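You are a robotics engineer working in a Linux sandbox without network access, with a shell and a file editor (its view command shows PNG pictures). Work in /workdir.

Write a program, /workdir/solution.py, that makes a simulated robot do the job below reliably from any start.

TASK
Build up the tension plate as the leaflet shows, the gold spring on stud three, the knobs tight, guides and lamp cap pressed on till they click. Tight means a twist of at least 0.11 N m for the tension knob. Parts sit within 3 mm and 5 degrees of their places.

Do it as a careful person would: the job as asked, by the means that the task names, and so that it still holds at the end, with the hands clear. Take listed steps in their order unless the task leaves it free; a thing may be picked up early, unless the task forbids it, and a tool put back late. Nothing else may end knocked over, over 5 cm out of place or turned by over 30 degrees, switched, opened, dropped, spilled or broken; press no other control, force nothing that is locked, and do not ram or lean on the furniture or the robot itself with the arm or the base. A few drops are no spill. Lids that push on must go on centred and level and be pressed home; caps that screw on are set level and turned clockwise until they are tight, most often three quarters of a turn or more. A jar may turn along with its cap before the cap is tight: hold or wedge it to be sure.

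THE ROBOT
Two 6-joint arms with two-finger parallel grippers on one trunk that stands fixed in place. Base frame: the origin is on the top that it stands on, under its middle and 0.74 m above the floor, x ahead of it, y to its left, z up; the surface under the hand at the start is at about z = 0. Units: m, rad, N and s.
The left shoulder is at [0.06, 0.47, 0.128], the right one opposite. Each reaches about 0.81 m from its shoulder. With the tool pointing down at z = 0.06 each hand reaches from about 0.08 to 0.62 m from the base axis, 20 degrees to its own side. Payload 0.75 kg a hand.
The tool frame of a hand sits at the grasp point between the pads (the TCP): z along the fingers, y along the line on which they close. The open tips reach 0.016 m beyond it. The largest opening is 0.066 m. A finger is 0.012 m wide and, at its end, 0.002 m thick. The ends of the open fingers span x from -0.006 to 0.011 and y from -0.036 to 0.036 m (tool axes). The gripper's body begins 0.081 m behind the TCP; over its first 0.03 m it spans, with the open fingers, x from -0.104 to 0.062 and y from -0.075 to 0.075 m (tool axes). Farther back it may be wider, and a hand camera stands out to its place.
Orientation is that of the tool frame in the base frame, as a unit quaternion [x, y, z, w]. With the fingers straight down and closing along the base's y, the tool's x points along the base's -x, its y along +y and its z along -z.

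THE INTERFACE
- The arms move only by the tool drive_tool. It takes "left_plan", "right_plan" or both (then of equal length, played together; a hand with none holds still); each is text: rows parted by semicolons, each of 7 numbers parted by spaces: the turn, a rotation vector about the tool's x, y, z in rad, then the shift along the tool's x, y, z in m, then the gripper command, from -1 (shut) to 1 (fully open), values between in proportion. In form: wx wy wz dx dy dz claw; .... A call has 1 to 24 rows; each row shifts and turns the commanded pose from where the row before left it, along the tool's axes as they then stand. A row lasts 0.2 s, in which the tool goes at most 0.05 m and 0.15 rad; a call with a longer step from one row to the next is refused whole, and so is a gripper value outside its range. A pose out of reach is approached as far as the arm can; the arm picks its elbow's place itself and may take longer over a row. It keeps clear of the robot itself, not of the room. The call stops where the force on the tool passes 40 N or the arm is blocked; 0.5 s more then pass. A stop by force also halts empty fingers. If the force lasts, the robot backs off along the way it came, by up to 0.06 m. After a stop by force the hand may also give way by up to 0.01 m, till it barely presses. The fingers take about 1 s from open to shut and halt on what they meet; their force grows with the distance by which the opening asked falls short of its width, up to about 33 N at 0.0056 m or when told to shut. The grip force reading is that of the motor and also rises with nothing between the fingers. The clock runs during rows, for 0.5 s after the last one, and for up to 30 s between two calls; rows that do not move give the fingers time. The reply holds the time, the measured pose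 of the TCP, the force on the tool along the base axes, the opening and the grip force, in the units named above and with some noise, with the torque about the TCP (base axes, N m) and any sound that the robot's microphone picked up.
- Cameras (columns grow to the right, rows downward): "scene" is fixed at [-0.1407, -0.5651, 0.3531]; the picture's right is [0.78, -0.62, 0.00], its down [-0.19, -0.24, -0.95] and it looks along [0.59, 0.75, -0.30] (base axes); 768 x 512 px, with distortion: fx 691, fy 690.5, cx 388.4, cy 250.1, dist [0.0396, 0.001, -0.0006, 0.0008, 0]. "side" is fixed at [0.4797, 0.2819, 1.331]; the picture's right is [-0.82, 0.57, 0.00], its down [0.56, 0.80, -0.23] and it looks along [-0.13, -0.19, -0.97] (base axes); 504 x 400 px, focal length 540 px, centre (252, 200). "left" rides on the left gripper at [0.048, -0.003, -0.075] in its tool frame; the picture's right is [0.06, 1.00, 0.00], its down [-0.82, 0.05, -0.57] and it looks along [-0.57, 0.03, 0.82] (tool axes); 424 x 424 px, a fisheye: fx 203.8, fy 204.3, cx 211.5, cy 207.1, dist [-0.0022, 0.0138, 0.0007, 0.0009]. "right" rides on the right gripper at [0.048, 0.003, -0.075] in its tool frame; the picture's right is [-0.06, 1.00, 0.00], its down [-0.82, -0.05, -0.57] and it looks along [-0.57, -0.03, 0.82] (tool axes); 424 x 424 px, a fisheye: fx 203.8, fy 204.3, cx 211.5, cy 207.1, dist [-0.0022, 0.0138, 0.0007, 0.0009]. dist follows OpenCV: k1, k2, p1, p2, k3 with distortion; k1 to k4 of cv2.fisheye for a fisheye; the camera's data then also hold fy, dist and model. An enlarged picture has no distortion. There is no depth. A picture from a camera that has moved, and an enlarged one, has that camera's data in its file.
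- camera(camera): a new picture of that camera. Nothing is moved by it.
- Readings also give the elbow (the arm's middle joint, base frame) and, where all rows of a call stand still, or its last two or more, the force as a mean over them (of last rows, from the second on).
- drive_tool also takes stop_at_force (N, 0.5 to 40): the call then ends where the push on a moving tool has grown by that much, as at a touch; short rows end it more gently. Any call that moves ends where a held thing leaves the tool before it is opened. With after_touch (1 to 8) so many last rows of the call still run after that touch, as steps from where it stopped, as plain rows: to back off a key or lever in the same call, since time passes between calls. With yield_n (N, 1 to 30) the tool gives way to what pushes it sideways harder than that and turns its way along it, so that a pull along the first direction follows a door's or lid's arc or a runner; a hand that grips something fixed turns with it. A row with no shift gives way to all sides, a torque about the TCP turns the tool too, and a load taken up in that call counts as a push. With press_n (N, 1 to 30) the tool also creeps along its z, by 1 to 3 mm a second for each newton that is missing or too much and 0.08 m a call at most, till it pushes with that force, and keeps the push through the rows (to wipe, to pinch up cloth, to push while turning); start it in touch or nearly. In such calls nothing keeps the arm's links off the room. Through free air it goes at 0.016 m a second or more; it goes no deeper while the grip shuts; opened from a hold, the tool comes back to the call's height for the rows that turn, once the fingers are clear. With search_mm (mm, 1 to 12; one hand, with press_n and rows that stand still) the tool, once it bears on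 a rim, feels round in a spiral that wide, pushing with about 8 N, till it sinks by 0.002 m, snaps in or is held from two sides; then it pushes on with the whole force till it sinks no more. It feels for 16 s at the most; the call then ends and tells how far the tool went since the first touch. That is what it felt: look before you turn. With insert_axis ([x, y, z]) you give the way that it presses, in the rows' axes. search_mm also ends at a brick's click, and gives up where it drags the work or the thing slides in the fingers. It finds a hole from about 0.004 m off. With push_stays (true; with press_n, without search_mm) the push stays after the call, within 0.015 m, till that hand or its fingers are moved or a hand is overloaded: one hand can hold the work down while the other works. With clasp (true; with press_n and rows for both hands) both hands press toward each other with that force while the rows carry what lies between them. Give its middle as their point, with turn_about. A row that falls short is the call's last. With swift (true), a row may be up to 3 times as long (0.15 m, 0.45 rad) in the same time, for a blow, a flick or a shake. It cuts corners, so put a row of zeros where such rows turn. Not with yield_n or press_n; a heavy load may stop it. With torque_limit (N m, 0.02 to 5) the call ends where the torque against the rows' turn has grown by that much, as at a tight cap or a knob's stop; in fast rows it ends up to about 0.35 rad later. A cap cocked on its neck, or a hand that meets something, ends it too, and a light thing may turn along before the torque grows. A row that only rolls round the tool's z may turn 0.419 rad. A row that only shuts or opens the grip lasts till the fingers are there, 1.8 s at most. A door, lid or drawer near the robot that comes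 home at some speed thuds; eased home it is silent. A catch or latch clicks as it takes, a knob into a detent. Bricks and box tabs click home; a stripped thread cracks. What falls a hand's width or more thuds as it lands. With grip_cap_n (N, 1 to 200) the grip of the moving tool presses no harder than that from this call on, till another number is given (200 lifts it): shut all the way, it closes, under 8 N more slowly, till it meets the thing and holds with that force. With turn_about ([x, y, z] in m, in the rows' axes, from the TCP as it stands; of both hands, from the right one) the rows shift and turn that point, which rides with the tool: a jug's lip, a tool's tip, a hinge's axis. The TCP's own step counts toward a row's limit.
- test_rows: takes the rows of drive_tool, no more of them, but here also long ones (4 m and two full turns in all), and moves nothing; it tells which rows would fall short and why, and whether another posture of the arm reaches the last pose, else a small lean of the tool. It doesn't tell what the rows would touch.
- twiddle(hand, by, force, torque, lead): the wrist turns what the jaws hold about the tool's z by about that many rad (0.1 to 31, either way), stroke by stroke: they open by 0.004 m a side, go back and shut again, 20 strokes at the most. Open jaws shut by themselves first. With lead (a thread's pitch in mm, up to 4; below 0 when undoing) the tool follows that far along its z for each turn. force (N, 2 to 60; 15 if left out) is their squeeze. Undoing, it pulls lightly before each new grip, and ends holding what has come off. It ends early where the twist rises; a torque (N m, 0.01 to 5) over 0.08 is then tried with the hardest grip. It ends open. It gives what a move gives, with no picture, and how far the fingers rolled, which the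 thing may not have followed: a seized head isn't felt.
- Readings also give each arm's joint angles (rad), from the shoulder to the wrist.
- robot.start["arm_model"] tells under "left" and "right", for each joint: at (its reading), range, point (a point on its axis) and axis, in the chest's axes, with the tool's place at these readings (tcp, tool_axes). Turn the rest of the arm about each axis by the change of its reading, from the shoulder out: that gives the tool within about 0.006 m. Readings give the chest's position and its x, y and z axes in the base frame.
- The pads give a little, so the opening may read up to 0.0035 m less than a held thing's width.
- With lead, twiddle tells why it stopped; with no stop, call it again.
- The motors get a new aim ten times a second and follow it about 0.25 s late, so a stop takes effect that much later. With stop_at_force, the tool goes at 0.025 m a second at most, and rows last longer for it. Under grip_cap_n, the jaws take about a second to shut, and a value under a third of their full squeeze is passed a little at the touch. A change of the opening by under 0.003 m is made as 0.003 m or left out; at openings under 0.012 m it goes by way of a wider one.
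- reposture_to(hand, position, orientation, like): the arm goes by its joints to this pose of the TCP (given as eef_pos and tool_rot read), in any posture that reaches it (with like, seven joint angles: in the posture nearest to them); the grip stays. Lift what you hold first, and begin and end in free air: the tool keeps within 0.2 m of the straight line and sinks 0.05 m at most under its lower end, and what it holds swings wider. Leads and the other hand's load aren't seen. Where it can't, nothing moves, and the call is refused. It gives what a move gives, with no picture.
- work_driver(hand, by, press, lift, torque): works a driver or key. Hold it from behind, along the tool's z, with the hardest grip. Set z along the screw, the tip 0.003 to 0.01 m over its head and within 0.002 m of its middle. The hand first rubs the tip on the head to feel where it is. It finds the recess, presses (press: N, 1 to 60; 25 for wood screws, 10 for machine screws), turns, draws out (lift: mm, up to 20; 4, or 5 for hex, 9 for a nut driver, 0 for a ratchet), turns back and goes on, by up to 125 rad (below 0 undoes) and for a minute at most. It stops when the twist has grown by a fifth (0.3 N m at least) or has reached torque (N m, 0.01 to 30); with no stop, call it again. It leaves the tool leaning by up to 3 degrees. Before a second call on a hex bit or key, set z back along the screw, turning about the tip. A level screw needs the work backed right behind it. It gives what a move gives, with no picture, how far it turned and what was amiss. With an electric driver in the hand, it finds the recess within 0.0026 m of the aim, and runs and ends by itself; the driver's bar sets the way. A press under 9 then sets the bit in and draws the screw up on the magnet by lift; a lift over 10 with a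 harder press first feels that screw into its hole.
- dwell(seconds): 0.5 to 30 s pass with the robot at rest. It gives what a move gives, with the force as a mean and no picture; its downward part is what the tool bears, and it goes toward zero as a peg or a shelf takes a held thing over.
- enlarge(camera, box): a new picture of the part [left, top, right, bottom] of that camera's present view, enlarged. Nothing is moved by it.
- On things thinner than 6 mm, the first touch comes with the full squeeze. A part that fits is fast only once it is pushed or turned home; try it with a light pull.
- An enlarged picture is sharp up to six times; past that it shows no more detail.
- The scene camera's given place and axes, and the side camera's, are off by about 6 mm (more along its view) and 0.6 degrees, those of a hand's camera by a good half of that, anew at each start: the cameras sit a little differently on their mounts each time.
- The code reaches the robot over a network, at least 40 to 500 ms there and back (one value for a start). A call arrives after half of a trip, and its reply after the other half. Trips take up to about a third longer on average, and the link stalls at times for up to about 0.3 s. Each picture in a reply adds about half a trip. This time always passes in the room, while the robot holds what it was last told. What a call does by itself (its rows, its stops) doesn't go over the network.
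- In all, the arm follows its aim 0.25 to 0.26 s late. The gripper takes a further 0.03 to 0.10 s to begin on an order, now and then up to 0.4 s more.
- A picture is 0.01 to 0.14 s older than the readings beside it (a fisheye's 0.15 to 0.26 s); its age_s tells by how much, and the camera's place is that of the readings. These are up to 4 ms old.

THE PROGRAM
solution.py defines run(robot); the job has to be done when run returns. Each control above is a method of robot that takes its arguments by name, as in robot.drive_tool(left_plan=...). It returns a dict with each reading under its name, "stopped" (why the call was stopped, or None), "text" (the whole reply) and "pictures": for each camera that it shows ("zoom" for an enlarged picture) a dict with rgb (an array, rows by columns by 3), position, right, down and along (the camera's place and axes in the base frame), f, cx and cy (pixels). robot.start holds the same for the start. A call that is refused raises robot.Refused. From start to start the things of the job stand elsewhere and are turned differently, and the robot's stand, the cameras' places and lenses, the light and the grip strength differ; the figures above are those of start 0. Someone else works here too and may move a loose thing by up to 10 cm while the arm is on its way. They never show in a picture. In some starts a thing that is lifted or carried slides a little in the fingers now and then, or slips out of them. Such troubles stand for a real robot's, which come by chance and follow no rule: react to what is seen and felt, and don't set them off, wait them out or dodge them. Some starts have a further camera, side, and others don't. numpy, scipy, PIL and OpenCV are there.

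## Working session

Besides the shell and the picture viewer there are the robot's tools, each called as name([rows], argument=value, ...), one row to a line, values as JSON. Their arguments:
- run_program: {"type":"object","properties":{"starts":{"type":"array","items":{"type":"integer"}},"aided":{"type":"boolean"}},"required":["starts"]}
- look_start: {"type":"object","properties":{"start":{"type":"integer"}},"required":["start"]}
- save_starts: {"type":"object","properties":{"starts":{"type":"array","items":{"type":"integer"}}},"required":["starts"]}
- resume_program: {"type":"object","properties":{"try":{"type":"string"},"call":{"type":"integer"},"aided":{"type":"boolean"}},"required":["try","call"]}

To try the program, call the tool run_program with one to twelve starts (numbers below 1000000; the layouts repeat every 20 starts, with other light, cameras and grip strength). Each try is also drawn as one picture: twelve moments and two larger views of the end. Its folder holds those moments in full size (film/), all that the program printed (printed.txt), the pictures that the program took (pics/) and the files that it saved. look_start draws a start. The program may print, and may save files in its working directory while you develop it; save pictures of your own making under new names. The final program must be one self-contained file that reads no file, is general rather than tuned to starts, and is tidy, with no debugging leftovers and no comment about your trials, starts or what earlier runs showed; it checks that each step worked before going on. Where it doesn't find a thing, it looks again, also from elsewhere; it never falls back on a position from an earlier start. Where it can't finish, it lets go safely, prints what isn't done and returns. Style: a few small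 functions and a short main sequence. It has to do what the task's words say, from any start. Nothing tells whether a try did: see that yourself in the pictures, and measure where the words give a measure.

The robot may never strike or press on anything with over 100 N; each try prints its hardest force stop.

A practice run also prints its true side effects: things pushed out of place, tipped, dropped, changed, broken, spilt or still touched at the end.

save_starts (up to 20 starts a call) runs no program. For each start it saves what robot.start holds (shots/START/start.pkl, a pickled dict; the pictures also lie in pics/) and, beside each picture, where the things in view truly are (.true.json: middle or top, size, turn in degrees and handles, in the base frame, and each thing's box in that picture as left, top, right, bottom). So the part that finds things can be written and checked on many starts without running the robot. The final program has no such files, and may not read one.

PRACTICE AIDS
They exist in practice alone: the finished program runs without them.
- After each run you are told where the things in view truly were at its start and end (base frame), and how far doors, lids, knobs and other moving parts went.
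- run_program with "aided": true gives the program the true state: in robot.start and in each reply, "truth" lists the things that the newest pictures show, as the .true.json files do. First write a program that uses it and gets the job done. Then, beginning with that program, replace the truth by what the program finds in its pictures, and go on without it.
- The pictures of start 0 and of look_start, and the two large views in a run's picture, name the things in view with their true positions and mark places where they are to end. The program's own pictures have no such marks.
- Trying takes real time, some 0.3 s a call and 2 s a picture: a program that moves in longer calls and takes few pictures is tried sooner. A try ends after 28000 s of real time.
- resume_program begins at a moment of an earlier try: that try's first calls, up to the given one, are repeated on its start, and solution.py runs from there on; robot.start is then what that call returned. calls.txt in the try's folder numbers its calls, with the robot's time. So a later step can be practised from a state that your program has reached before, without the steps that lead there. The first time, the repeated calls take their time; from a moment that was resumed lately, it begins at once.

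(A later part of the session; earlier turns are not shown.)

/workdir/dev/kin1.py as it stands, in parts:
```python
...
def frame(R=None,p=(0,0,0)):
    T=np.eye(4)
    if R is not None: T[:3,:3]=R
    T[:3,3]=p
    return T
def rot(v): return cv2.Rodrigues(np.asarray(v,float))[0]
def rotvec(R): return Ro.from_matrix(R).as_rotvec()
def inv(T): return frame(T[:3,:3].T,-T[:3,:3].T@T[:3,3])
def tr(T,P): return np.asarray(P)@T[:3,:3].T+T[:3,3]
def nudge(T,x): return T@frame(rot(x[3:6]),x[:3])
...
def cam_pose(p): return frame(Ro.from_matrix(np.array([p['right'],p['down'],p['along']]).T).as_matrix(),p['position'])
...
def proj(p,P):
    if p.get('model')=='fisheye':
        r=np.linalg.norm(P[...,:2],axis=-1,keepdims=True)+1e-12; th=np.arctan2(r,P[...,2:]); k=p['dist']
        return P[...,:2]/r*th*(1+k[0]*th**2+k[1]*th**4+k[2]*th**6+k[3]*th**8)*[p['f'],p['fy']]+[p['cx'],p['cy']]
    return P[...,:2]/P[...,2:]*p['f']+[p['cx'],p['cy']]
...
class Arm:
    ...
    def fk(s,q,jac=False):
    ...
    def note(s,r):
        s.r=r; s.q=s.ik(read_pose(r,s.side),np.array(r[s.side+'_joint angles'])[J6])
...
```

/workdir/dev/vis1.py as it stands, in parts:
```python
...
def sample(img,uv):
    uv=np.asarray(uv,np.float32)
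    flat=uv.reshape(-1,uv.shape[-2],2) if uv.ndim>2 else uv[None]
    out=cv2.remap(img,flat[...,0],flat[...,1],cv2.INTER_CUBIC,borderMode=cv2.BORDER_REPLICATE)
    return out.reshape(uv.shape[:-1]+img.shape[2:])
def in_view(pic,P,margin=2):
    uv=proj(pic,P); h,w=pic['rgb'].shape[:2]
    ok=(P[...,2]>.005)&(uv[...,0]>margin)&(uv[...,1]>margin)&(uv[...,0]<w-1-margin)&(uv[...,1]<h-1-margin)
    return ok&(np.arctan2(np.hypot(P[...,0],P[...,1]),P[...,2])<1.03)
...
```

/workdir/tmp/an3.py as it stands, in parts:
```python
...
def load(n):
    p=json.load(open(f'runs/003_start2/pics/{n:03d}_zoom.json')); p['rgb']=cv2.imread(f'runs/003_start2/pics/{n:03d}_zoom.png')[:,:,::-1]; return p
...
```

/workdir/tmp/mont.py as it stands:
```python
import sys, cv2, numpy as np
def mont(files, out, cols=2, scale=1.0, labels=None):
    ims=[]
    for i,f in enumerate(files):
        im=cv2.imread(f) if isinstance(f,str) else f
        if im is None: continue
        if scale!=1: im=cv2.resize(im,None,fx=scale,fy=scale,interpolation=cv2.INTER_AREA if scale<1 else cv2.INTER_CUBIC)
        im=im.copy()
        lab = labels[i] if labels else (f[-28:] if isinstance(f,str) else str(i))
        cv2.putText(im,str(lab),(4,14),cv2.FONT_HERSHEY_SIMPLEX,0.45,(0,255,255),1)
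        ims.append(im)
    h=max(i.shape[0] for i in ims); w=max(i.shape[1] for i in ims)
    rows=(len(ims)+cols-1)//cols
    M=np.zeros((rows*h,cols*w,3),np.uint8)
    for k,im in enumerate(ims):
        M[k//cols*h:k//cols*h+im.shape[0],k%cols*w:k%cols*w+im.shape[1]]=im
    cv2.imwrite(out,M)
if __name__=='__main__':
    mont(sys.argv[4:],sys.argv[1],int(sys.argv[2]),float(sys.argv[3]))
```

View /workdir/tmp/c1.png

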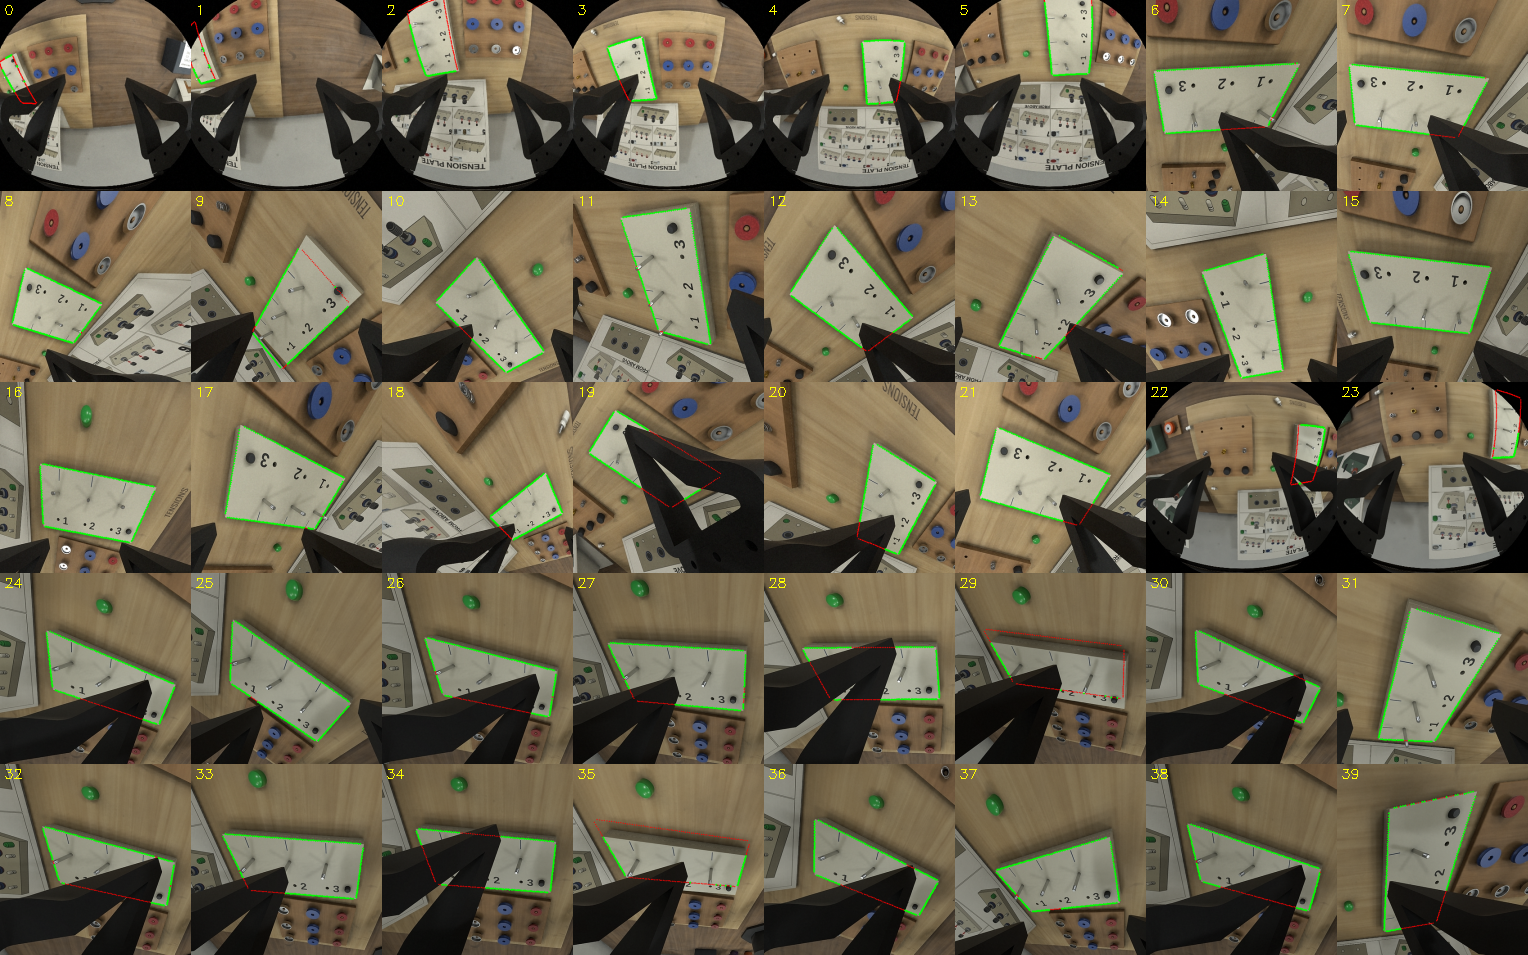

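```bash
cd /workdir && cat > tmp/c2.py <<'E'
import sys; sys.path+=['dev','tmp']
exec(open('dev/kin1.py').read()); exec(open('dev/vis1.py').read())
np.set_printoptions(precision=2,suppress=True,linewidth=200)
D=pickle.load(open('tmp/calib.pkl','rb'))
def torques(A,q):
    T=np.eye(4); ax=[];P=[]
    for a,p,d in zip(A.ax,A.pt,q-A.q0):
        ax.append(T[:3,:3]@a);P.append(T[:3,:3]@p+T[:3,3]); R=rot(a*d); T=T@frame(R,p-R@p)
    T=T@A.T0
    M=[(1,.8,P[1]+.7*(P[2]-P[1])),(2,.75,(P[2]+P[4])/2+.05*(P[4]-P[2])),(5,.75,tr(T,[0,0,-.12]))]
    return np.array([sum(m*np.cross(c-P[j],[0,0,-9.81])@ax[j] for k,m,c in M if k>=j) for j in range(6)])
def diff(T0,T): 
    d=inv(T0)@T; return np.r_[d[:3,3],rotvec(d[:3,:3])]
import itertools
for S,d in D.items():
    arms={s:Arm(None,s,d['start']) for s in('left','right')}
    V=[]
    for e in d['res']:
        sd=np.sqrt(np.diag(np.linalg.inv(e['H']+1e-3*np.eye(6))))
        if sd[:3].max()>.0009 or len(e['E'][0])<.97*e['n']: continue
        A=arms[e['side']]; A.note(e['r']); 
        cov=np.linalg.inv(e['H'])*.1+np.diag([.0002]*3+[.001]*3)**2
        V.append((e['side'],A.q.copy(),torques(A,A.q),e['T'],np.linalg.cholesky(np.linalg.inv(cov)).T,e['tag'],cam_pose(e['pic'])))
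    for mode in sys.argv[1:]:
        pr=np.r_[[.05]*6,np.array([0,1,1,1,1,0])*(.005 if 's' in mode else 1e-9)+1e-9,[.004]*3,[.007]*3,[.02 if 'g' in mode else 1e-9]*6]; n=len(pr)
        prior=np.r_[pr,pr,.02,.02,.002,.01,.01,.2]
        def poses(x):
            W=nudge(d['W'],x[2*n:])
            for s,q,tau,T,Lc,tag,C in V:
                y=x[:n] if s=='left' else x[n:2*n]; A=arms[s]
                yield inv(nudge(A.fk(q+y[:6]+y[6:12]*tau+y[18:24]*(q-[1,.3,1.3,0,1.4,0]))@A.X,y[12:18]))@W,T,Lc
        def f(u):
            x=u*prior
            return np.r_[np.concatenate([Lc@diff(T,M) for M,T,Lc in poses(x)]),u]
        r=least_squares(f,np.zeros(len(prior)),loss='soft_l1',f_scale=2); x=r.x*prior
        E=np.array([diff(T,M) for M,T,Lc in poses(x)])
        print(S,mode,len(V),'cost',round(r.cost,1),'med abs mm',np.median(np.abs(E[:,:3]),0)*1e3,'deg',np.degrees(np.median(np.abs(E[:,3:]),0)),'plate',x[2*n:2*n+3]*1e3,np.degrees(x[2*n+3:]))
        for k in(0,n): print('   off',np.degrees(x[k:k+6]),'sag',x[k+6:k+12]*1e3,'cam',x[k+12:k+15]*1e3,np.degrees(x[k+15:k+18]),'gain',x[k+18:k+24]*100)
        if len(sys.argv)==2:
            for v,e in zip(V,E): print(v[0][0],v[5][:3],v[1],e[:3]*1e3,np.degrees(e[3:]))
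E
time python3 tmp/c2.py o s sg
```

```text
1 o 31 cost 358.0 med abs mm [0.18 0.16 0.19] deg [0.08 0.05 0.03] plate [-4.56  6.22 -0.25] [ 0.17 -0.05 -1.4 ]
   off [ 1.9   0.16 -0.05 -2.3  -3.42 -4.68] sag [-0. -0.  0.  0. -0. -0.] cam [ 0.77 -1.6   3.61] [-0.08 -0.3  -0.12] gain [-0.  0.  0.  0. -0. -0.]
   off [-0.69 -0.03 -0.23 -0.38  1.62  1.25] sag [ 0. -0. -0. -0.  0. -0.] cam [0.7  1.04 7.11] [-0.58  0.04  0.05] gain [-0. -0. -0. -0. -0. -0.]
1 s 31 cost 351.0 med abs mm [0.21 0.15 0.17] deg [0.07 0.05 0.04] plate [-4.84  6.55 -0.51] [ 0.2  -0.07 -1.39]
   off [ 1.88  0.3  -0.42 -2.28 -3.39 -4.69] sag [-0.   -0.2   1.32  0.26  1.77  0.  ] cam [ 0.85 -1.83  3.86] [-0.09 -0.31 -0.13] gain [-0. -0. -0. -0. -0.  0.]
   off [-0.79 -0.   -0.52 -0.32  1.54  1.16] sag [ -0.     0.04   2.22   0.53 -12.1   -0.  ] cam [0.88 1.66 6.25] [-0.57  0.    0.02] gain [ 0.  0.  0.  0.  0. -0.]
1 sg 31 cost 344.4 med abs mm [0.18 0.12 0.2 ] deg [0.08 0.04 0.04] plate [-4.98  5.98 -0.34] [ 0.17 -0.07 -1.35]
   off [ 1.85  0.25 -0.09 -2.3  -3.34 -4.68] sag [ 0.   -0.29  0.06  1.59 -1.22  0.  ] cam [ 0.9  -1.8   3.82] [-0.08 -0.32 -0.13] gain [ 0.09 -0.13 -0.24  0.05 -0.44  0.01]
   off [-0.8  -0.65 -0.34 -0.28  1.22  1.11] sag [-0.    2.02  1.71 -0.88 -1.26  0.  ] cam [0.91 2.32 5.39] [-0.56 -0.01  0.01] gain [-0.17 -1.    0.08  0.1   0.74  0.02]
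2 o 29 cost 304.5 med abs mm [0.35 0.5  0.31] deg [0.12 0.11 0.08] plate [3.93 9.33 3.08] [ 0.13 -0.03 -0.08]
   off [-1.25 -0.1  -0.61  4.08 -2.19  1.39] sag [-0.  0. -0.  0.  0. -0.] cam [ 3.4   1.33 -3.8 ] [ 0.16 -0.31 -0.28] gain [-0.  0.  0. -0.  0. -0.]
   off [-1.98 -1.08  0.49  3.62 -0.73 -1.55] sag [ 0.  0.  0. -0.  0. -0.] cam [ 0.45 -0.67 -5.93] [-0.09 -0.4  -0.31] gain [ 0. -0. -0.  0.  0. -0.]
2 s 29 cost 213.1 med abs mm [0.27 0.36 0.25] deg [0.14 0.08 0.06] plate [4.04 6.68 4.41] [ 0.08 -0.03 -0.11]
   off [-0.97 -0.51  0.91  4.07 -2.28  1.61] sag [ 0.    0.43 -5.95  4.65 -2.69 -0.  ] cam [ 3.47  2.02 -4.73] [ 0.16 -0.34 -0.31] gain [-0. -0.  0.  0.  0. -0.]
   off [-1.75 -1.98  2.34  3.63 -0.9  -1.33] sag [ 0.    1.41 -6.66  9.69 -4.07 -0.  ] cam [-0.03  0.13 -7.11] [-0.14 -0.3  -0.24] gain [ 0.  0.  0.  0. -0.  0.]
2 sg 29 cost 158.9 med abs mm [0.28 0.15 0.2 ] deg [0.12 0.08 0.07] plate [3.77 5.02 4.72] [ 0.03  0.01 -0.2 ]
   off [-0.86 -0.51  0.68  4.09 -2.22  1.63] sag [-0.   -0.04 -4.22 -1.23  4.77 -0.  ] cam [ 3.33  1.92 -4.41] [ 0.18 -0.34 -0.31] gain [ 0.63  0.32 -0.11 -0.09  0.2   0.07]
   off [-1.64 -2.26  1.62  3.65 -0.63 -1.08] sag [-0.    1.6  -3.65 -1.35  2.51 -0.  ] cam [ 0.02 -0.67 -5.37] [-0.09 -0.29 -0.22] gain [ 1.09  0.27  0.13 -0.29  0.16  0.05]
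6 o 28 cost 101.5 med abs mm [0.17 0.16 0.19] deg [0.12 0.08 0.03] plate [-0.81 -0.39  1.39] [-0.04  0.27 -0.59]
   off [ 0.14 -0.21 -0.04 -0.19 -0.31  1.25] sag [ 0. -0.  0. -0.  0.  0.] cam [ 3.78  0.35 -0.69] [-0.3  -0.   -0.07] gain [-0. -0. -0. -0.  0.  0.]
   off [-0.95 -0.1  -0.45  2.56  0.91  0.9 ] sag [ 0.  0.  0.  0. -0. -0.] cam [ 3.22  1.63 -4.19] [ 0.12 -0.07 -0.06] gain [-0.  0. -0.  0. -0. -0.]
6 s 28 cost 93.0 med abs mm [0.18 0.2  0.15] deg [0.12 0.06 0.03] plate [-1.32  0.42  1.7 ] [-0.01  0.26 -0.67]
   off [ 0.26 -0.14 -0.19 -0.19 -0.31  1.27] sag [-0.   -0.05  0.59 -2.96 -1.71 -0.  ] cam [ 3.77  0.68 -1.05] [-0.29 -0.   -0.07] gain [ 0. -0.  0. -0.  0. -0.]
   off [-0.95 -0.58  0.48  2.58  0.87  0.97] sag [-0.    0.6  -3.24  3.54  1.43  0.  ] cam [ 3.04  1.4  -4.08] [ 0.08 -0.02 -0.02] gain [-0.  0. -0. -0.  0.  0.]
6 sg 28 cost 85.7 med abs mm [0.16 0.2  0.11] deg [0.1  0.06 0.04] plate [-2.33  0.37  1.56] [-0.01  0.28 -0.72]
   off [ 0.27 -0.34  0.   -0.19 -0.48  1.27] sag [-0.    0.97 -0.69 -0.24  0.86  0.  ] cam [ 3.81  1.15 -1.72] [-0.29 -0.01 -0.07] gain [-0.28 -0.72  0.05  0.3   0.29  0.01]
   off [-1.05  0.25 -0.34  2.6   0.97  0.93] sag [ 0.   -2.11  1.14  0.41  2.47  0.  ] cam [ 3.02  0.82 -3.3 ] [ 0.07 -0.03 -0.03] gain [ 0.4   1.57 -0.02 -0.17 -0.    0.02]
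13 o 29 cost 194.4 med abs mm [0.2  0.22 0.16] deg [0.12 0.08 0.03] plate [-3.34 -2.07  0.18] [ 0.52 -0.04  0.65]
   off [-0.95  0.07 -0.6   0.24  3.53 -2.88] sag [-0.  0.  0. -0.  0. -0.] cam [-0.3  -1.99  1.19] [ 0.11 -0.09 -0.  ] gain [ 0.  0. -0.  0.  0. -0.]
   off [ 2.2   0.36 -0.95 -3.55 -1.04  6.34] sag [ 0. -0. -0.  0.  0.  0.] cam [-0.67  1.19  5.7 ] [0.28 0.15 0.22] gain [-0.  0. -0.  0. -0. -0.]
13 s 29 cost 171.9 med abs mm [0.14 0.19 0.17] deg [0.13 0.09 0.03] plate [-3.68 -1.31  0.28] [ 0.51 -0.01  0.65]
   off [-1.04  0.35 -0.66  0.25  3.66 -2.96] sag [ 0.   -0.42 -0.69  2.74 -3.35 -0.  ] cam [-0.21 -1.99  1.11] [ 0.1  -0.1  -0.01] gain [-0. -0.  0.  0. -0.  0.]
   off [ 2.13  1.03 -1.52 -3.52 -0.99  6.27] sag [ 0.   -1.27  1.8  -1.45 -0.54  0.  ] cam [-0.37  1.26  5.57] [0.28 0.09 0.17] gain [0. 0. 0. 0. 0. 0.]
13 sg 29 cost 163.5 med abs mm [0.14 0.18 0.15] deg [0.13 0.09 0.05] plate [-3.92 -0.88  0.67] [ 0.52 -0.02  0.69]
   off [-1.1   0.52 -1.08  0.24  3.64 -2.97] sag [ 0.   -0.87  1.12  0.27  1.09  0.  ] cam [-0.23 -1.93  1.01] [ 0.1 -0.1 -0. ] gain [-0.12  0.49  0.26 -0.04  0.56 -0.03]
   off [ 2.09  1.35 -1.04 -3.52 -1.21  6.2 ] sag [-0.   -1.9  -0.01  0.19 -0.11 -0.  ] cam [-0.49  2.07  4.11] [0.26 0.1  0.18] gain [-0.29  0.52  0.34  0.23  0.35 -0.03]
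real	2m2.792s
user	2m4.485s
sys	0m0.429s
```

```bash
cd /workdir && cat > tmp/f1.py <<'E'
import sys; sys.path+=['dev','tmp']
exec(open('dev/kin1.py').read()); exec(open('dev/vis1.py').read())
from mont import mont
np.set_printoptions(precision=2,suppress=True,linewidth=200)
cams={(1,'left'):[.77,-1.6,3.61,-.08,-.3,-.12],(1,'right'):[.7,1.04,7.11,-.58,.04,.05],(2,'left'):[3.4,1.33,-3.8,.16,-.31,-.28],(2,'right'):[.45,-.67,-5.93,-.09,-.4,-.31],(6,'left'):[3.78,.35,-.69,-.3,0,-.07],(6,'right'):[3.22,1.63,-4.19,.12,-.07,-.06],(13,'left'):[-.3,-1.99,1.19,.11,-.09,0],(13,'right'):[-.67,1.19,5.7,.28,.15,.22]}
ims=[]
for S in (1,2,6,13):
    L=pickle.load(open(f'runs/008_start{S}/log.pkl','rb')); st=L[0]['r']
    for side in('left','right'):
        A=Arm(None,side,st); c=np.array(cams[S,side]); X=nudge(A.X,np.r_[c[:3]/1e3,np.radians(c[3:])])
        E=[e for e in L[1:] if e.get('kind')=='pic' and e['side']==side and e['tag'].startswith('finger')]
        for e in E[1:5]:
            p=e['pic']; op=e['r'][side+'_opening']
            # rectify on planes y=+-op/2
            for sg in(-1,1):
                if e is E[1] and sg>0 or e is E[2] and sg<0: continue
                if e is E[1] or e is E[2]:
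                    xs=np.arange(-.02,.02,.0001); zs=np.arange(.025,-.025,-.0001)
                    Xg,Zg=np.meshgrid(xs,zs); P=tr(inv(X),np.dstack([Xg,0*Xg+sg*op/2,Zg]))
                    im=sample(p['rgb'],proj(p,P))[...,::-1].copy(); im=np.clip(im*2.,0,255).astype(np.uint8)
                    for v in range(0,400,50): cv2.line(im,(v,0),(v,500),(0,0,255) if v==200 else (90,90,0))
                    for v in range(0,500,50): cv2.line(im,(0,v),(400,v),(0,0,255) if v==250 else (90,90,0))
                    ims.append(im)
        print(S,side,[e['r'][side+'_opening'] for e in E])
mont(ims,'tmp/a.png',8,.48)
E
python3 tmp/f1.py
```

```text
1 left [0.066, 0.066, 0.066, 0.033, 0.0161, 0.0]
1 right [0.066, 0.066, 0.066, 0.033, 0.0161, 0.0]
2 left [0.066, 0.066, 0.066, 0.0328, 0.016, 0.0]
2 right [0.066, 0.066, 0.066, 0.0328, 0.0168, 0.0]
6 left [0.066, 0.066, 0.066, 0.033, 0.0161, 0.0]
6 right [0.066, 0.066, 0.066, 0.033, 0.0161, 0.0]
13 left [0.0661, 0.0661, 0.0661, 0.0329, 0.0171, 0.0]
13 right [0.0661, 0.0661, 0.0661, 0.0329, 0.0171, 0.0]
```

View /workdir/tmp/a.png

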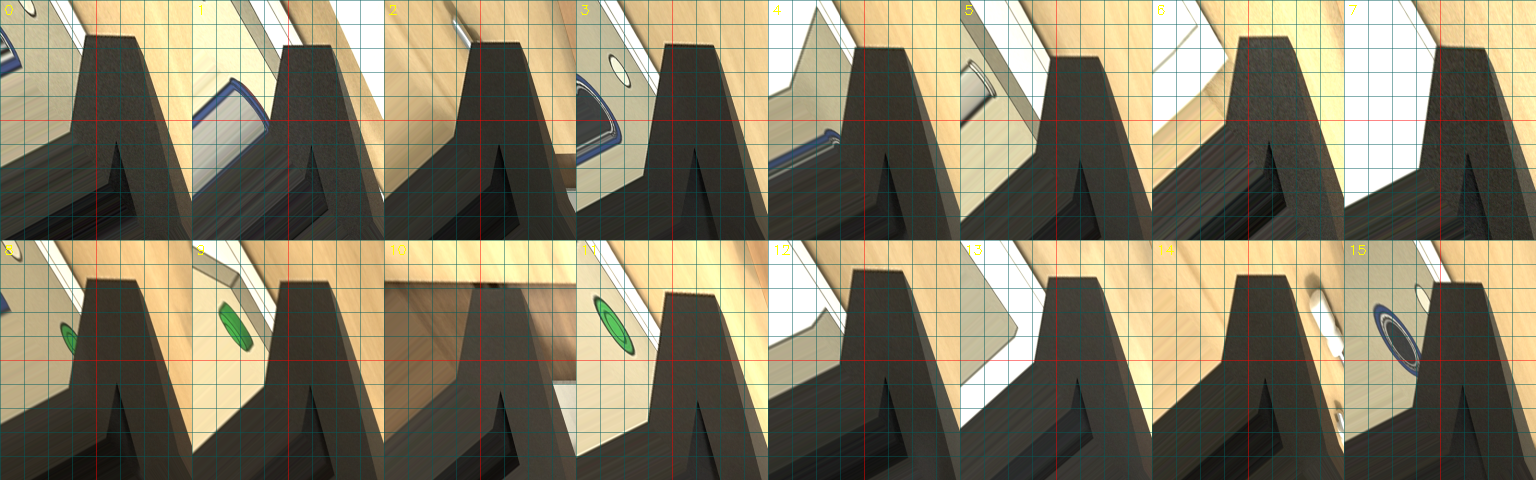

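```bash
cd /workdir && cat > tmp/r1.py <<'E'
import json,glob,numpy as np,pickle
for S in range(20):
    th={}
    for f in glob.glob(f'shots/{S}/pics/*.true.json'):
        for t in json.load(open(f))['things']: th[(t['name'],tuple(t['centre']))]=t
    pl=[t for t in th.values() if t['name']=='tension plate'][0]
    a=np.radians(pl['yaw']);R=np.array([[np.cos(a),-np.sin(a)],[np.sin(a),np.cos(a)]])
    P=np.array([(-78,18),(-12,18),(54,18),(-78,-36),(-12,-36),(54,-36),(96,-32)])/1e3@R.T+pl['centre'][:2]
    d=lambda P,sg:np.hypot(P[:,0]-.06,P[:,1]-.47*sg)
    L=np.array([t['centre'][:2] for t in th.values() if t['name'] in('felt washer','tension disc','spring seat')])
    Rr=np.array([t['centre'][:2] for t in th.values() if t['name'] in('spring','tension knob')])
    g=[t['centre'][:2] for t in th.values() if t['name']=='thread guide']
    f=lambda v:' '.join(f'{x*100:2.0f}' for x in v)
    print(f"{S:2d} pl {pl['centre'][0]:.2f} {pl['centre'][1]:.2f} {pl['yaw']:5.0f} | L {f(d(P,1))} | R {f(d(P,-1))} | lb L {f([d(L,1).min(),d(L,1).max()])} | rb L {f([d(Rr,1).min(),d(Rr,1).max()])} R {f([d(Rr,-1).min(),d(Rr,-1).max()])} maxx {P[:3,0].max():.2f}",g)
E
python3 tmp/r1.py
```

```text
 0 pl 0.39 0.13    -6 | L 40 45 50 44 49 54 57 | R 67 70 72 62 65 67 70 | lb L 23 41 | rb L 62 73 R 39 53 maxx 0.44 [[0.199, -0.057]]
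 1 pl 0.38 0.14  -176 | L 53 48 44 49 44 40 38 | R 72 68 65 77 73 70 68 | lb L 25 42 | rb L 63 74 R 39 53 maxx 0.46 [[0.209, 0.021]]
 2 pl 0.33 0.01   -87 | L 47 53 59 45 51 57 61 | R 63 57 51 60 54 48 45 | lb L 25 44 | rb L 69 81 R 35 47 maxx 0.35 [[0.175, -0.248]]
 3 pl 0.20 0.04   176 | L 51 48 46 46 43 40 40 | R 53 51 50 58 56 55 55 | lb L 26 45 | rb L 70 82 R 33 46 maxx 0.28 [[0.199, -0.16]]
 4 pl 0.35 0.13    -5 | L 39 43 48 43 47 52 55 | R 66 68 70 61 63 65 68 | lb L 23 41 | rb L 62 73 R 38 52 maxx 0.41 [[0.499, -0.185]]
 5 pl 0.39 0.20    78 | L 45 42 39 50 46 44 42 | R 67 73 80 68 75 81 85 | lb L 22 37 | rb L 54 64 R 47 61 maxx 0.38 [[0.167, 0.172]]
 6 pl 0.37 0.14   112 | L 52 46 40 54 48 42 38 | R 62 66 71 67 71 75 77 | lb L 22 39 | rb L 58 69 R 43 57 maxx 0.39 [[0.19, 0.189]]
 7 pl 0.40 0.08   179 | L 58 54 50 55 50 45 43 | R 67 63 60 72 68 65 63 | lb L 23 41 | rb L 60 71 R 40 54 maxx 0.47 [[0.496, -0.143]]
 8 pl 0.38 0.01    72 | L 59 55 51 63 59 56 53 | R 50 56 63 52 58 64 68 | lb L 27 45 | rb L 69 80 R 35 48 maxx 0.38 [[0.239, -0.342]]
 9 pl 0.30 0.11   -21 | L 36 42 47 40 45 50 54 | R 65 64 65 59 59 60 61 | lb L 22 39 | rb L 60 71 R 41 55 maxx 0.36 [[0.493, -0.191]]
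10 pl 0.30 0.01   168 | L 58 54 50 55 50 46 44 | R 54 52 51 59 57 56 55 | lb L 26 45 | rb L 70 82 R 33 46 maxx 0.37 [[0.354, -0.124]]
11 pl 0.34 0.20   -90 | L 36 40 44 31 36 41 44 | R 81 75 69 79 73 66 63 | lb L 23 38 | rb L 53 64 R 48 62 maxx 0.36 [[0.498, 0.179]]
12 pl 0.32 0.14     9 | L 37 40 43 42 45 48 50 | R 64 67 71 60 63 67 70 | lb L 21 40 | rb L 62 73 R 40 54 maxx 0.37 [[0.504, 0.087]]
13 pl 0.34 0.05   -91 | L 45 50 55 42 47 53 57 | R 67 61 55 65 59 53 49 | lb L 25 44 | rb L 65 77 R 36 50 maxx 0.36 [[0.484, -0.279]]
14 pl 0.34 0.10   -90 | L 42 47 52 38 44 49 53 | R 72 66 60 69 63 57 54 | lb L 24 41 | rb L 62 73 R 40 54 maxx 0.36 [[0.499, 0.137]]
15 pl 0.34 0.10   -90 | L 41 46 51 38 43 49 52 | R 72 66 60 70 64 58 54 | lb L 23 41 | rb L 61 72 R 40 54 maxx 0.36 [[0.287, -0.251]]
16 pl 0.18 0.16     4 | L 30 31 34 35 36 38 40 | R 64 66 68 59 60 62 64 | lb L 20 36 | rb L 54 64 R 47 61 maxx 0.23 [[0.497, 0.089]]
17 pl 0.34 0.22   -18 | L 29 35 42 32 38 44 47 | R 76 76 77 71 71 71 73 | lb L 23 38 | rb L 54 65 R 46 60 maxx 0.39 [[0.491, 0.181]]
18 pl 0.33 0.22   -90 | L 34 38 42 29 34 39 42 | R 82 75 69 80 74 67 64 | lb L 21 36 | rb L 51 62 R 48 62 maxx 0.35 [[0.421, 0.111]]
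19 pl 0.37 0.16  -174 | L 50 46 42 46 42 37 35 | R 73 69 66 77 74 71 69 | lb L 23 38 | rb L 52 63 R 49 63 maxx 0.45 [[0.515, 0.219]]
```

```bash
cd /workdir && cat > tmp/f2.py <<'E'
import sys; sys.path+=['dev','tmp']
exec(open('dev/kin1.py').read()); exec(open('dev/vis1.py').read())
from mont import mont
np.set_printoptions(precision=2,suppress=True,linewidth=200)
cams={(1,'left'):[.77,-1.6,3.61,-.08,-.3,-.12],(1,'right'):[.7,1.04,7.11,-.58,.04,.05],(2,'left'):[3.4,1.33,-3.8,.16,-.31,-.28],(2,'right'):[.45,-.67,-5.93,-.09,-.4,-.31],(6,'left'):[3.78,.35,-.69,-.3,0,-.07],(6,'right'):[3.22,1.63,-4.19,.12,-.07,-.06],(13,'left'):[-.3,-1.99,1.19,.11,-.09,0],(13,'right'):[-.67,1.19,5.7,.28,.15,.22]}
def pts(g,op,sg):
    t=np.linspace(.12,.88,14)[:,None]
    A=np.array([g[0],sg*op/2,g[1]]);B=np.array([g[2],sg*op/2,g[3]]);C=np.array([g[4],sg*op/2,.006])
    return np.r_[A+(B-A)*t,B+(C-B)*t],np.r_[[B-A]*14,[C-B]*14]
g=np.array([.0078,.016,-.002,.016,-.004]); obs=[];Xs=[]
for S in (1,2,6,13):
    L=pickle.load(open(f'runs/008_start{S}/log.pkl','rb')); st=L[0]['r']
    for side in('left','right'):
        A=Arm(None,side,st); c=np.array(cams[S,side]); Xs.append(nudge(A.X,np.r_[c[:3]/1e3,np.radians(c[3:])]))
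        E=[e for e in L[1:] if e.get('kind')=='pic' and e['side']==side and e['tag'].startswith('finger')]
        for e in E[:5]: obs.append((len(Xs)-1,e['pic'],e['r'][side+'_opening']))
x=np.r_[g,np.zeros(24),0]
for w in (25,15,8,4,2,2):
    M=[]
    for k,p,op in obs:
        img=cv2.GaussianBlur(p['rgb'].astype(np.float32).max(2),(0,0),.8)
        for sg in(-1,1):
            P,Dn=pts(x[:5],op+x[-1],sg); T=inv(frame(p=x[5+3*k:8+3*k])@Xs[k])
            uv=proj(p,tr(T,P)); t=proj(p,tr(T,P+.01*Dn))-uv; t/=np.linalg.norm(t,axis=1)[:,None]; n=np.c_[t[:,1],-t[:,0]]*-sg
            s=np.arange(-w-2,w+2.01,.5); pr=sample(img,uv[:,None]+s[None,:,None]*n[:,None])
            gr=(pr[:,4:]-pr[:,:-4])*(np.minimum.accumulate(-pr,1)[:,:-4]>-110); kk=np.clip(gr.argmax(1),1,gr.shape[1]-2); i=np.arange(len(P))
            a,m,c=gr[i,kk-1],gr[i,kk],gr[i,kk+1]; d=s[kk+2]+.5*np.clip(.5*(a-c)/np.minimum(a-2*m+c,-1e-6),-1,1)
            ok=(m>15)&in_view(p,tr(T,P))
            M.append((k,p,op,sg,uv+n*d[:,None],n,ok))
    def f(x):
        r=[((proj(p,tr(inv(frame(p=x[5+3*k:8+3*k])@Xs[k]),pts(x[:5],op+x[-1],sg)[0]))-uv)*n).sum(1)[ok]*900/p['f'] for k,p,op,sg,uv,n,ok in M]
        return np.r_[np.concatenate(r),x[5:29]/.001]
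    r=least_squares(f,x,loss='soft_l1',f_scale=.3,x_scale=.001); x=r.x
    print(w,len(r.fun),np.median(np.abs(r.fun)).round(3),x[:5]*1e3,x[-1]*1e3)
print(x[5:29].reshape(-1,3)*1e3)
E
python3 tmp/f2.py
```

```text
25 1803 0.593 [13.32 16.62 -1.79 16.78 -3.48] 0.15047586305772845
15 1564 0.44 [-5.61e+08  5.62e+06  2.55e+02  1.68e+03 -6.28e+00] 3.0110654111783686
8 24 0.011 [-5.61e+08  5.62e+06  2.55e+02  1.68e+03 -6.28e+00] 3.0110654111783686
4 24 0.011 [-5.61e+08  5.62e+06  2.55e+02  1.68e+03 -6.28e+00] 3.0110654111783686
2 24 0.011 [-5.61e+08  5.62e+06  2.55e+02  1.68e+03 -6.28e+00] 3.0110654111783686
2 24 0.011 [-5.61e+08  5.62e+06  2.55e+02  1.68e+03 -6.28e+00] 3.0110654111783686
[[ 0.01  0.21 -0.  ]
 [-0.01 -0.01 -0.  ]
 [ 0.23  0.07  0.01]
 [-0.01 -0.    0.01]
 [-0.1   0.   -0.01]
 [ 0.09 -0.03  0.01]
 [-0.23  0.02 -0.01]
 [-0.02  0.08 -0.  ]]
```

```bash
cd /workdir && sed -i 's/A=np.array(\[g\[0\],sg\*op\/2,g\[1\]\])/A=np.array([.0078,sg*op\/2,g[1]])/; s/x\[5:29\]\/.001\]/x[5:29]\/.003,(x[0]-.0078)*1e3]/' tmp/f2.py && python3 tmp/f2.py
```

```text
25 1804 0.599 [ 7.8  16.57 -1.85 16.72 -3.52] 0.15718965148621136
15 1808 0.543 [ 7.8  16.38 -1.8  16.51 -3.41] 0.1046703447173264
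8 1806 0.557 [ 7.8  16.51 -1.71 16.64 -3.33] 0.09729332831766287
4 1805 0.551 [ 7.8  16.48 -1.7  16.61 -3.33] 0.09428846711854216
2 1805 0.554 [ 7.8  16.49 -1.7  16.62 -3.33] 0.09607901800145953
2 1805 0.555 [ 7.8  16.48 -1.7  16.61 -3.33] 0.09532433886546317
[[-0.02 -0.36 -0.21]
 [ 0.09 -0.08  0.3 ]
 [-0.11 -0.29  2.23]
 [-0.33 -0.35 -0.  ]
 [ 0.1  -0.07 -0.3 ]
 [-0.24 -0.16  0.99]
 [ 0.24 -0.23 -1.56]
 [ 0.24 -0.28 -0.63]]
```

```bash
cd /workdir && python3 - <<'E'
s=open('tmp/f2.py').read()
s=s.replace("def pts(g,op,sg):\n","def pts(g,op,sg):\n    g=g[:5] if sg<0 else g[29:34]\n").replace("pts(x[:5]","pts(x").replace("x=np.r_[g,np.zeros(24),0]","x=np.r_[g,np.zeros(24),g,0]").replace("(x[0]-.0078)*1e3]","(x[[0,29]]-.0078)*1e3]").replace("x[:5]*1e3,x[-1]*1e3","x[:5]*1e3,x[29:]*1e3")
open('tmp/f2.py','w').write(s)
E
python3 tmp/f2.py
```

```text
25 1805 0.593 [ 7.8  16.76 -1.77 16.92 -3.44] [ 7.8  16.73 -1.78 16.87 -3.5   0.16]
15 1808 0.544 [ 7.8  16.37 -1.76 16.48 -3.31] [ 7.8  16.43 -1.81 16.57 -3.47  0.11]
8 1806 0.515 [ 7.8  16.42 -1.68 16.54 -3.16] [ 7.8  16.55 -1.77 16.7  -3.44  0.1 ]
4 1803 0.512 [ 7.8  16.41 -1.65 16.54 -3.15] [ 7.8  16.57 -1.77 16.71 -3.45  0.1 ]
2 1802 0.51 [ 7.8  16.4  -1.63 16.51 -3.16] [ 7.8  16.57 -1.78 16.71 -3.44  0.1 ]
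2 1802 0.511 [ 7.8  16.4  -1.63 16.51 -3.16] [ 7.8  16.57 -1.78 16.71 -3.45  0.09]
[[-0.02 -0.4  -0.21]
 [ 0.08 -0.12  0.3 ]
 [-0.11 -0.33  2.24]
 [-0.34 -0.37  0.  ]
 [ 0.09 -0.11 -0.3 ]
 [-0.2  -0.19  0.98]
 [ 0.25 -0.27 -1.55]
 [ 0.23 -0.31 -0.63]]
```

```bash
cd /workdir && cat >> tmp/f2.py <<'E'
for k,p,op,sg,uv,n,ok in M:
    if k>3 or ok.sum()<5: continue
    r=((proj(p,tr(inv(frame(p=x[5+3*k:8+3*k])@Xs[k]),pts(x,op+x[-1],sg)[0]))-uv)*n).sum(1)
    r[~ok]=np.nan
    print(k,int(p['f']),op,sg,r[[0,6,13,14,20,27]])
E
python3 tmp/f2.py | tail -32
```

```text
0 361 0.066 -1 [ 0.41  0.18  0.31  0.15  0.04 -0.01]
0 361 0.066 1 [-0.24 -0.09  0.1   0.21 -0.1  -0.29]
0 906 0.066 -1 [ 0.3  -0.01 -0.18 -0.75 -0.98 -1.26]
0 907 0.066 1 [ 0.05  0.31  0.54  0.49 -0.   -0.42]
0 805 0.033 -1 [-0.35 -0.54 -0.74 -0.51  0.56  1.96]
0 805 0.033 1 [-0.68 -0.53 -0.34 -1.01  0.67  2.04]
0 805 0.0161 -1 [-1.09 -1.45 -1.6  -1.16  0.77  2.86]
0 805 0.0161 1 [-1.53 -1.36 -1.3  -0.83  0.73  2.92]
1 361 0.066 -1 [ 0.15  0.4   0.39  0.36 -0.09 -0.45]
1 361 0.066 1 [-0.03 -0.08 -0.2   0.12  0.02 -0.  ]
1 906 0.066 -1 [ 0.02  0.21  0.72 -0.34 -1.26 -2.26]
1 907 0.066 1 [ 0.28  0.14 -0.04  0.37  0.32  0.21]
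1 805 0.033 -1 [-0.55 -0.4  -0.29 -0.36  0.36  1.23]
1 805 0.033 1 [-0.59 -0.8  -0.96 -0.42  0.89  2.53]
1 805 0.0161 -1 [-1.26 -1.25 -1.11 -0.81  0.61  2.49]
1 805 0.0161 1 [-1.54 -1.78 -1.9  -1.2    nan  3.  ]
2 361 0.066 -1 [0.18 0.14 0.1  0.36 0.31 0.1 ]
2 361 0.066 1 [-0.04 -0.01 -0.   -0.25 -0.16 -0.17]
2 906 0.066 -1 [-0.42 -0.53 -0.61 -0.2  -0.56 -0.84]
2 907 0.066 1 [ 0.08  0.15  0.33 -0.23 -0.33 -0.44]
2 805 0.0328 -1 [ 0.13  0.06 -0.18  0.4   1.42  2.73]
2 805 0.0328 1 [0.32 0.26 0.33 0.33 1.6  2.86]
2 805 0.016 -1 [-0.81 -0.94 -1.15 -0.67  1.05  2.85]
2 805 0.016 1 [-0.81 -0.9  -0.82 -0.27  1.37  3.  ]
3 361 0.066 -1 [0.   0.15 0.34 0.41 0.17 0.15]
3 361 0.066 1 [ 0.13 -0.09 -0.28 -0.2  -0.06  0.  ]
3 906 0.066 -1 [-0.77 -0.5  -0.09 -0.4  -0.78 -1.  ]
3 907 0.066 1 [ 0.4   0.01 -0.23 -0.61 -0.44 -0.18]
3 805 0.0328 -1 [-0.17  0.07  0.15  0.26  1.14  2.08]
3 805 0.0328 1 [ 0.72  0.41 -0.14  0.14  1.46  3.  ]
3 805 0.0168 -1 [-0.38 -0.18 -0.01  0.34  1.61  3.  ]
3 805 0.0168 1 [ 0.3  -0.08 -0.47  0.03  1.86   nan]
```

```bash
cd /workdir && python3 - <<'E'
s=open('tmp/f2.py').read()
s=s.replace("    g=g[:5] if sg<0 else g[29:34]\n","    k=g[30]\n").replace("C=np.array([g[4],sg*op/2,.006])","C=np.array([g[4],sg*(op/2+k),.006])").replace("x=np.r_[g,np.zeros(24),g,0]","x=np.r_[g,np.zeros(24),g[0],0,0]")
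open('tmp/f2.py','w').write(s)
E
python3 tmp/f2.py | head -24
```

```text
25 1805 0.379 [ 7.8  15.82 -1.58 15.95 -4.95] [ 7.8   0.86 -0.22]
15 1810 0.375 [ 7.8  16.01 -1.5  16.12 -4.93] [ 7.8   0.94 -0.23]
8 1810 0.385 [ 7.8  15.99 -1.48 16.1  -4.87] [ 7.8   0.93 -0.23]
4 1807 0.378 [ 7.8  15.96 -1.48 16.08 -4.86] [ 7.8   0.92 -0.24]
2 1809 0.379 [ 7.8  15.96 -1.48 16.06 -4.86] [ 7.8   0.92 -0.24]
2 1809 0.378 [ 7.8  15.96 -1.48 16.06 -4.86] [ 7.8   0.92 -0.24]
[[-0.02 -0.37 -0.26]
 [ 0.07 -0.09  0.26]
 [-0.14 -0.3   2.19]
 [-0.39 -0.33  0.02]
 [ 0.12 -0.08 -0.33]
 [-0.1  -0.14  1.58]
 [ 0.23 -0.22 -1.61]
 [ 0.21 -0.28 -0.67]]
0 361 0.066 -1 [0.45 0.21 0.3  0.21 0.29 0.12]
0 361 0.066 1 [-0.3  -0.21 -0.1   0.14 -0.03 -0.07]
0 906 0.066 -1 [ 0.29  0.02 -0.15 -0.36 -0.58 -0.79]
0 907 0.066 1 [-0.36 -0.07  0.15  0.25  0.13  0.06]
0 805 0.033 -1 [ 0.32  0.11 -0.1  -0.37 -0.22 -0.16]
0 805 0.033 1 [-0.08  0.06  0.11 -1.04  0.29  0.37]
0 805 0.0161 -1 [-0.12 -0.48 -0.66 -0.72 -0.61 -0.44]
0 805 0.0161 1 [-0.57 -0.43 -0.29 -0.3  -0.1   0.19]
1 361 0.066 -1 [0.06 0.26 0.21 0.37 0.22 0.23]
1 361 0.066 1 [-0.04 -0.09 -0.25  0.06 -0.01  0.05]
```

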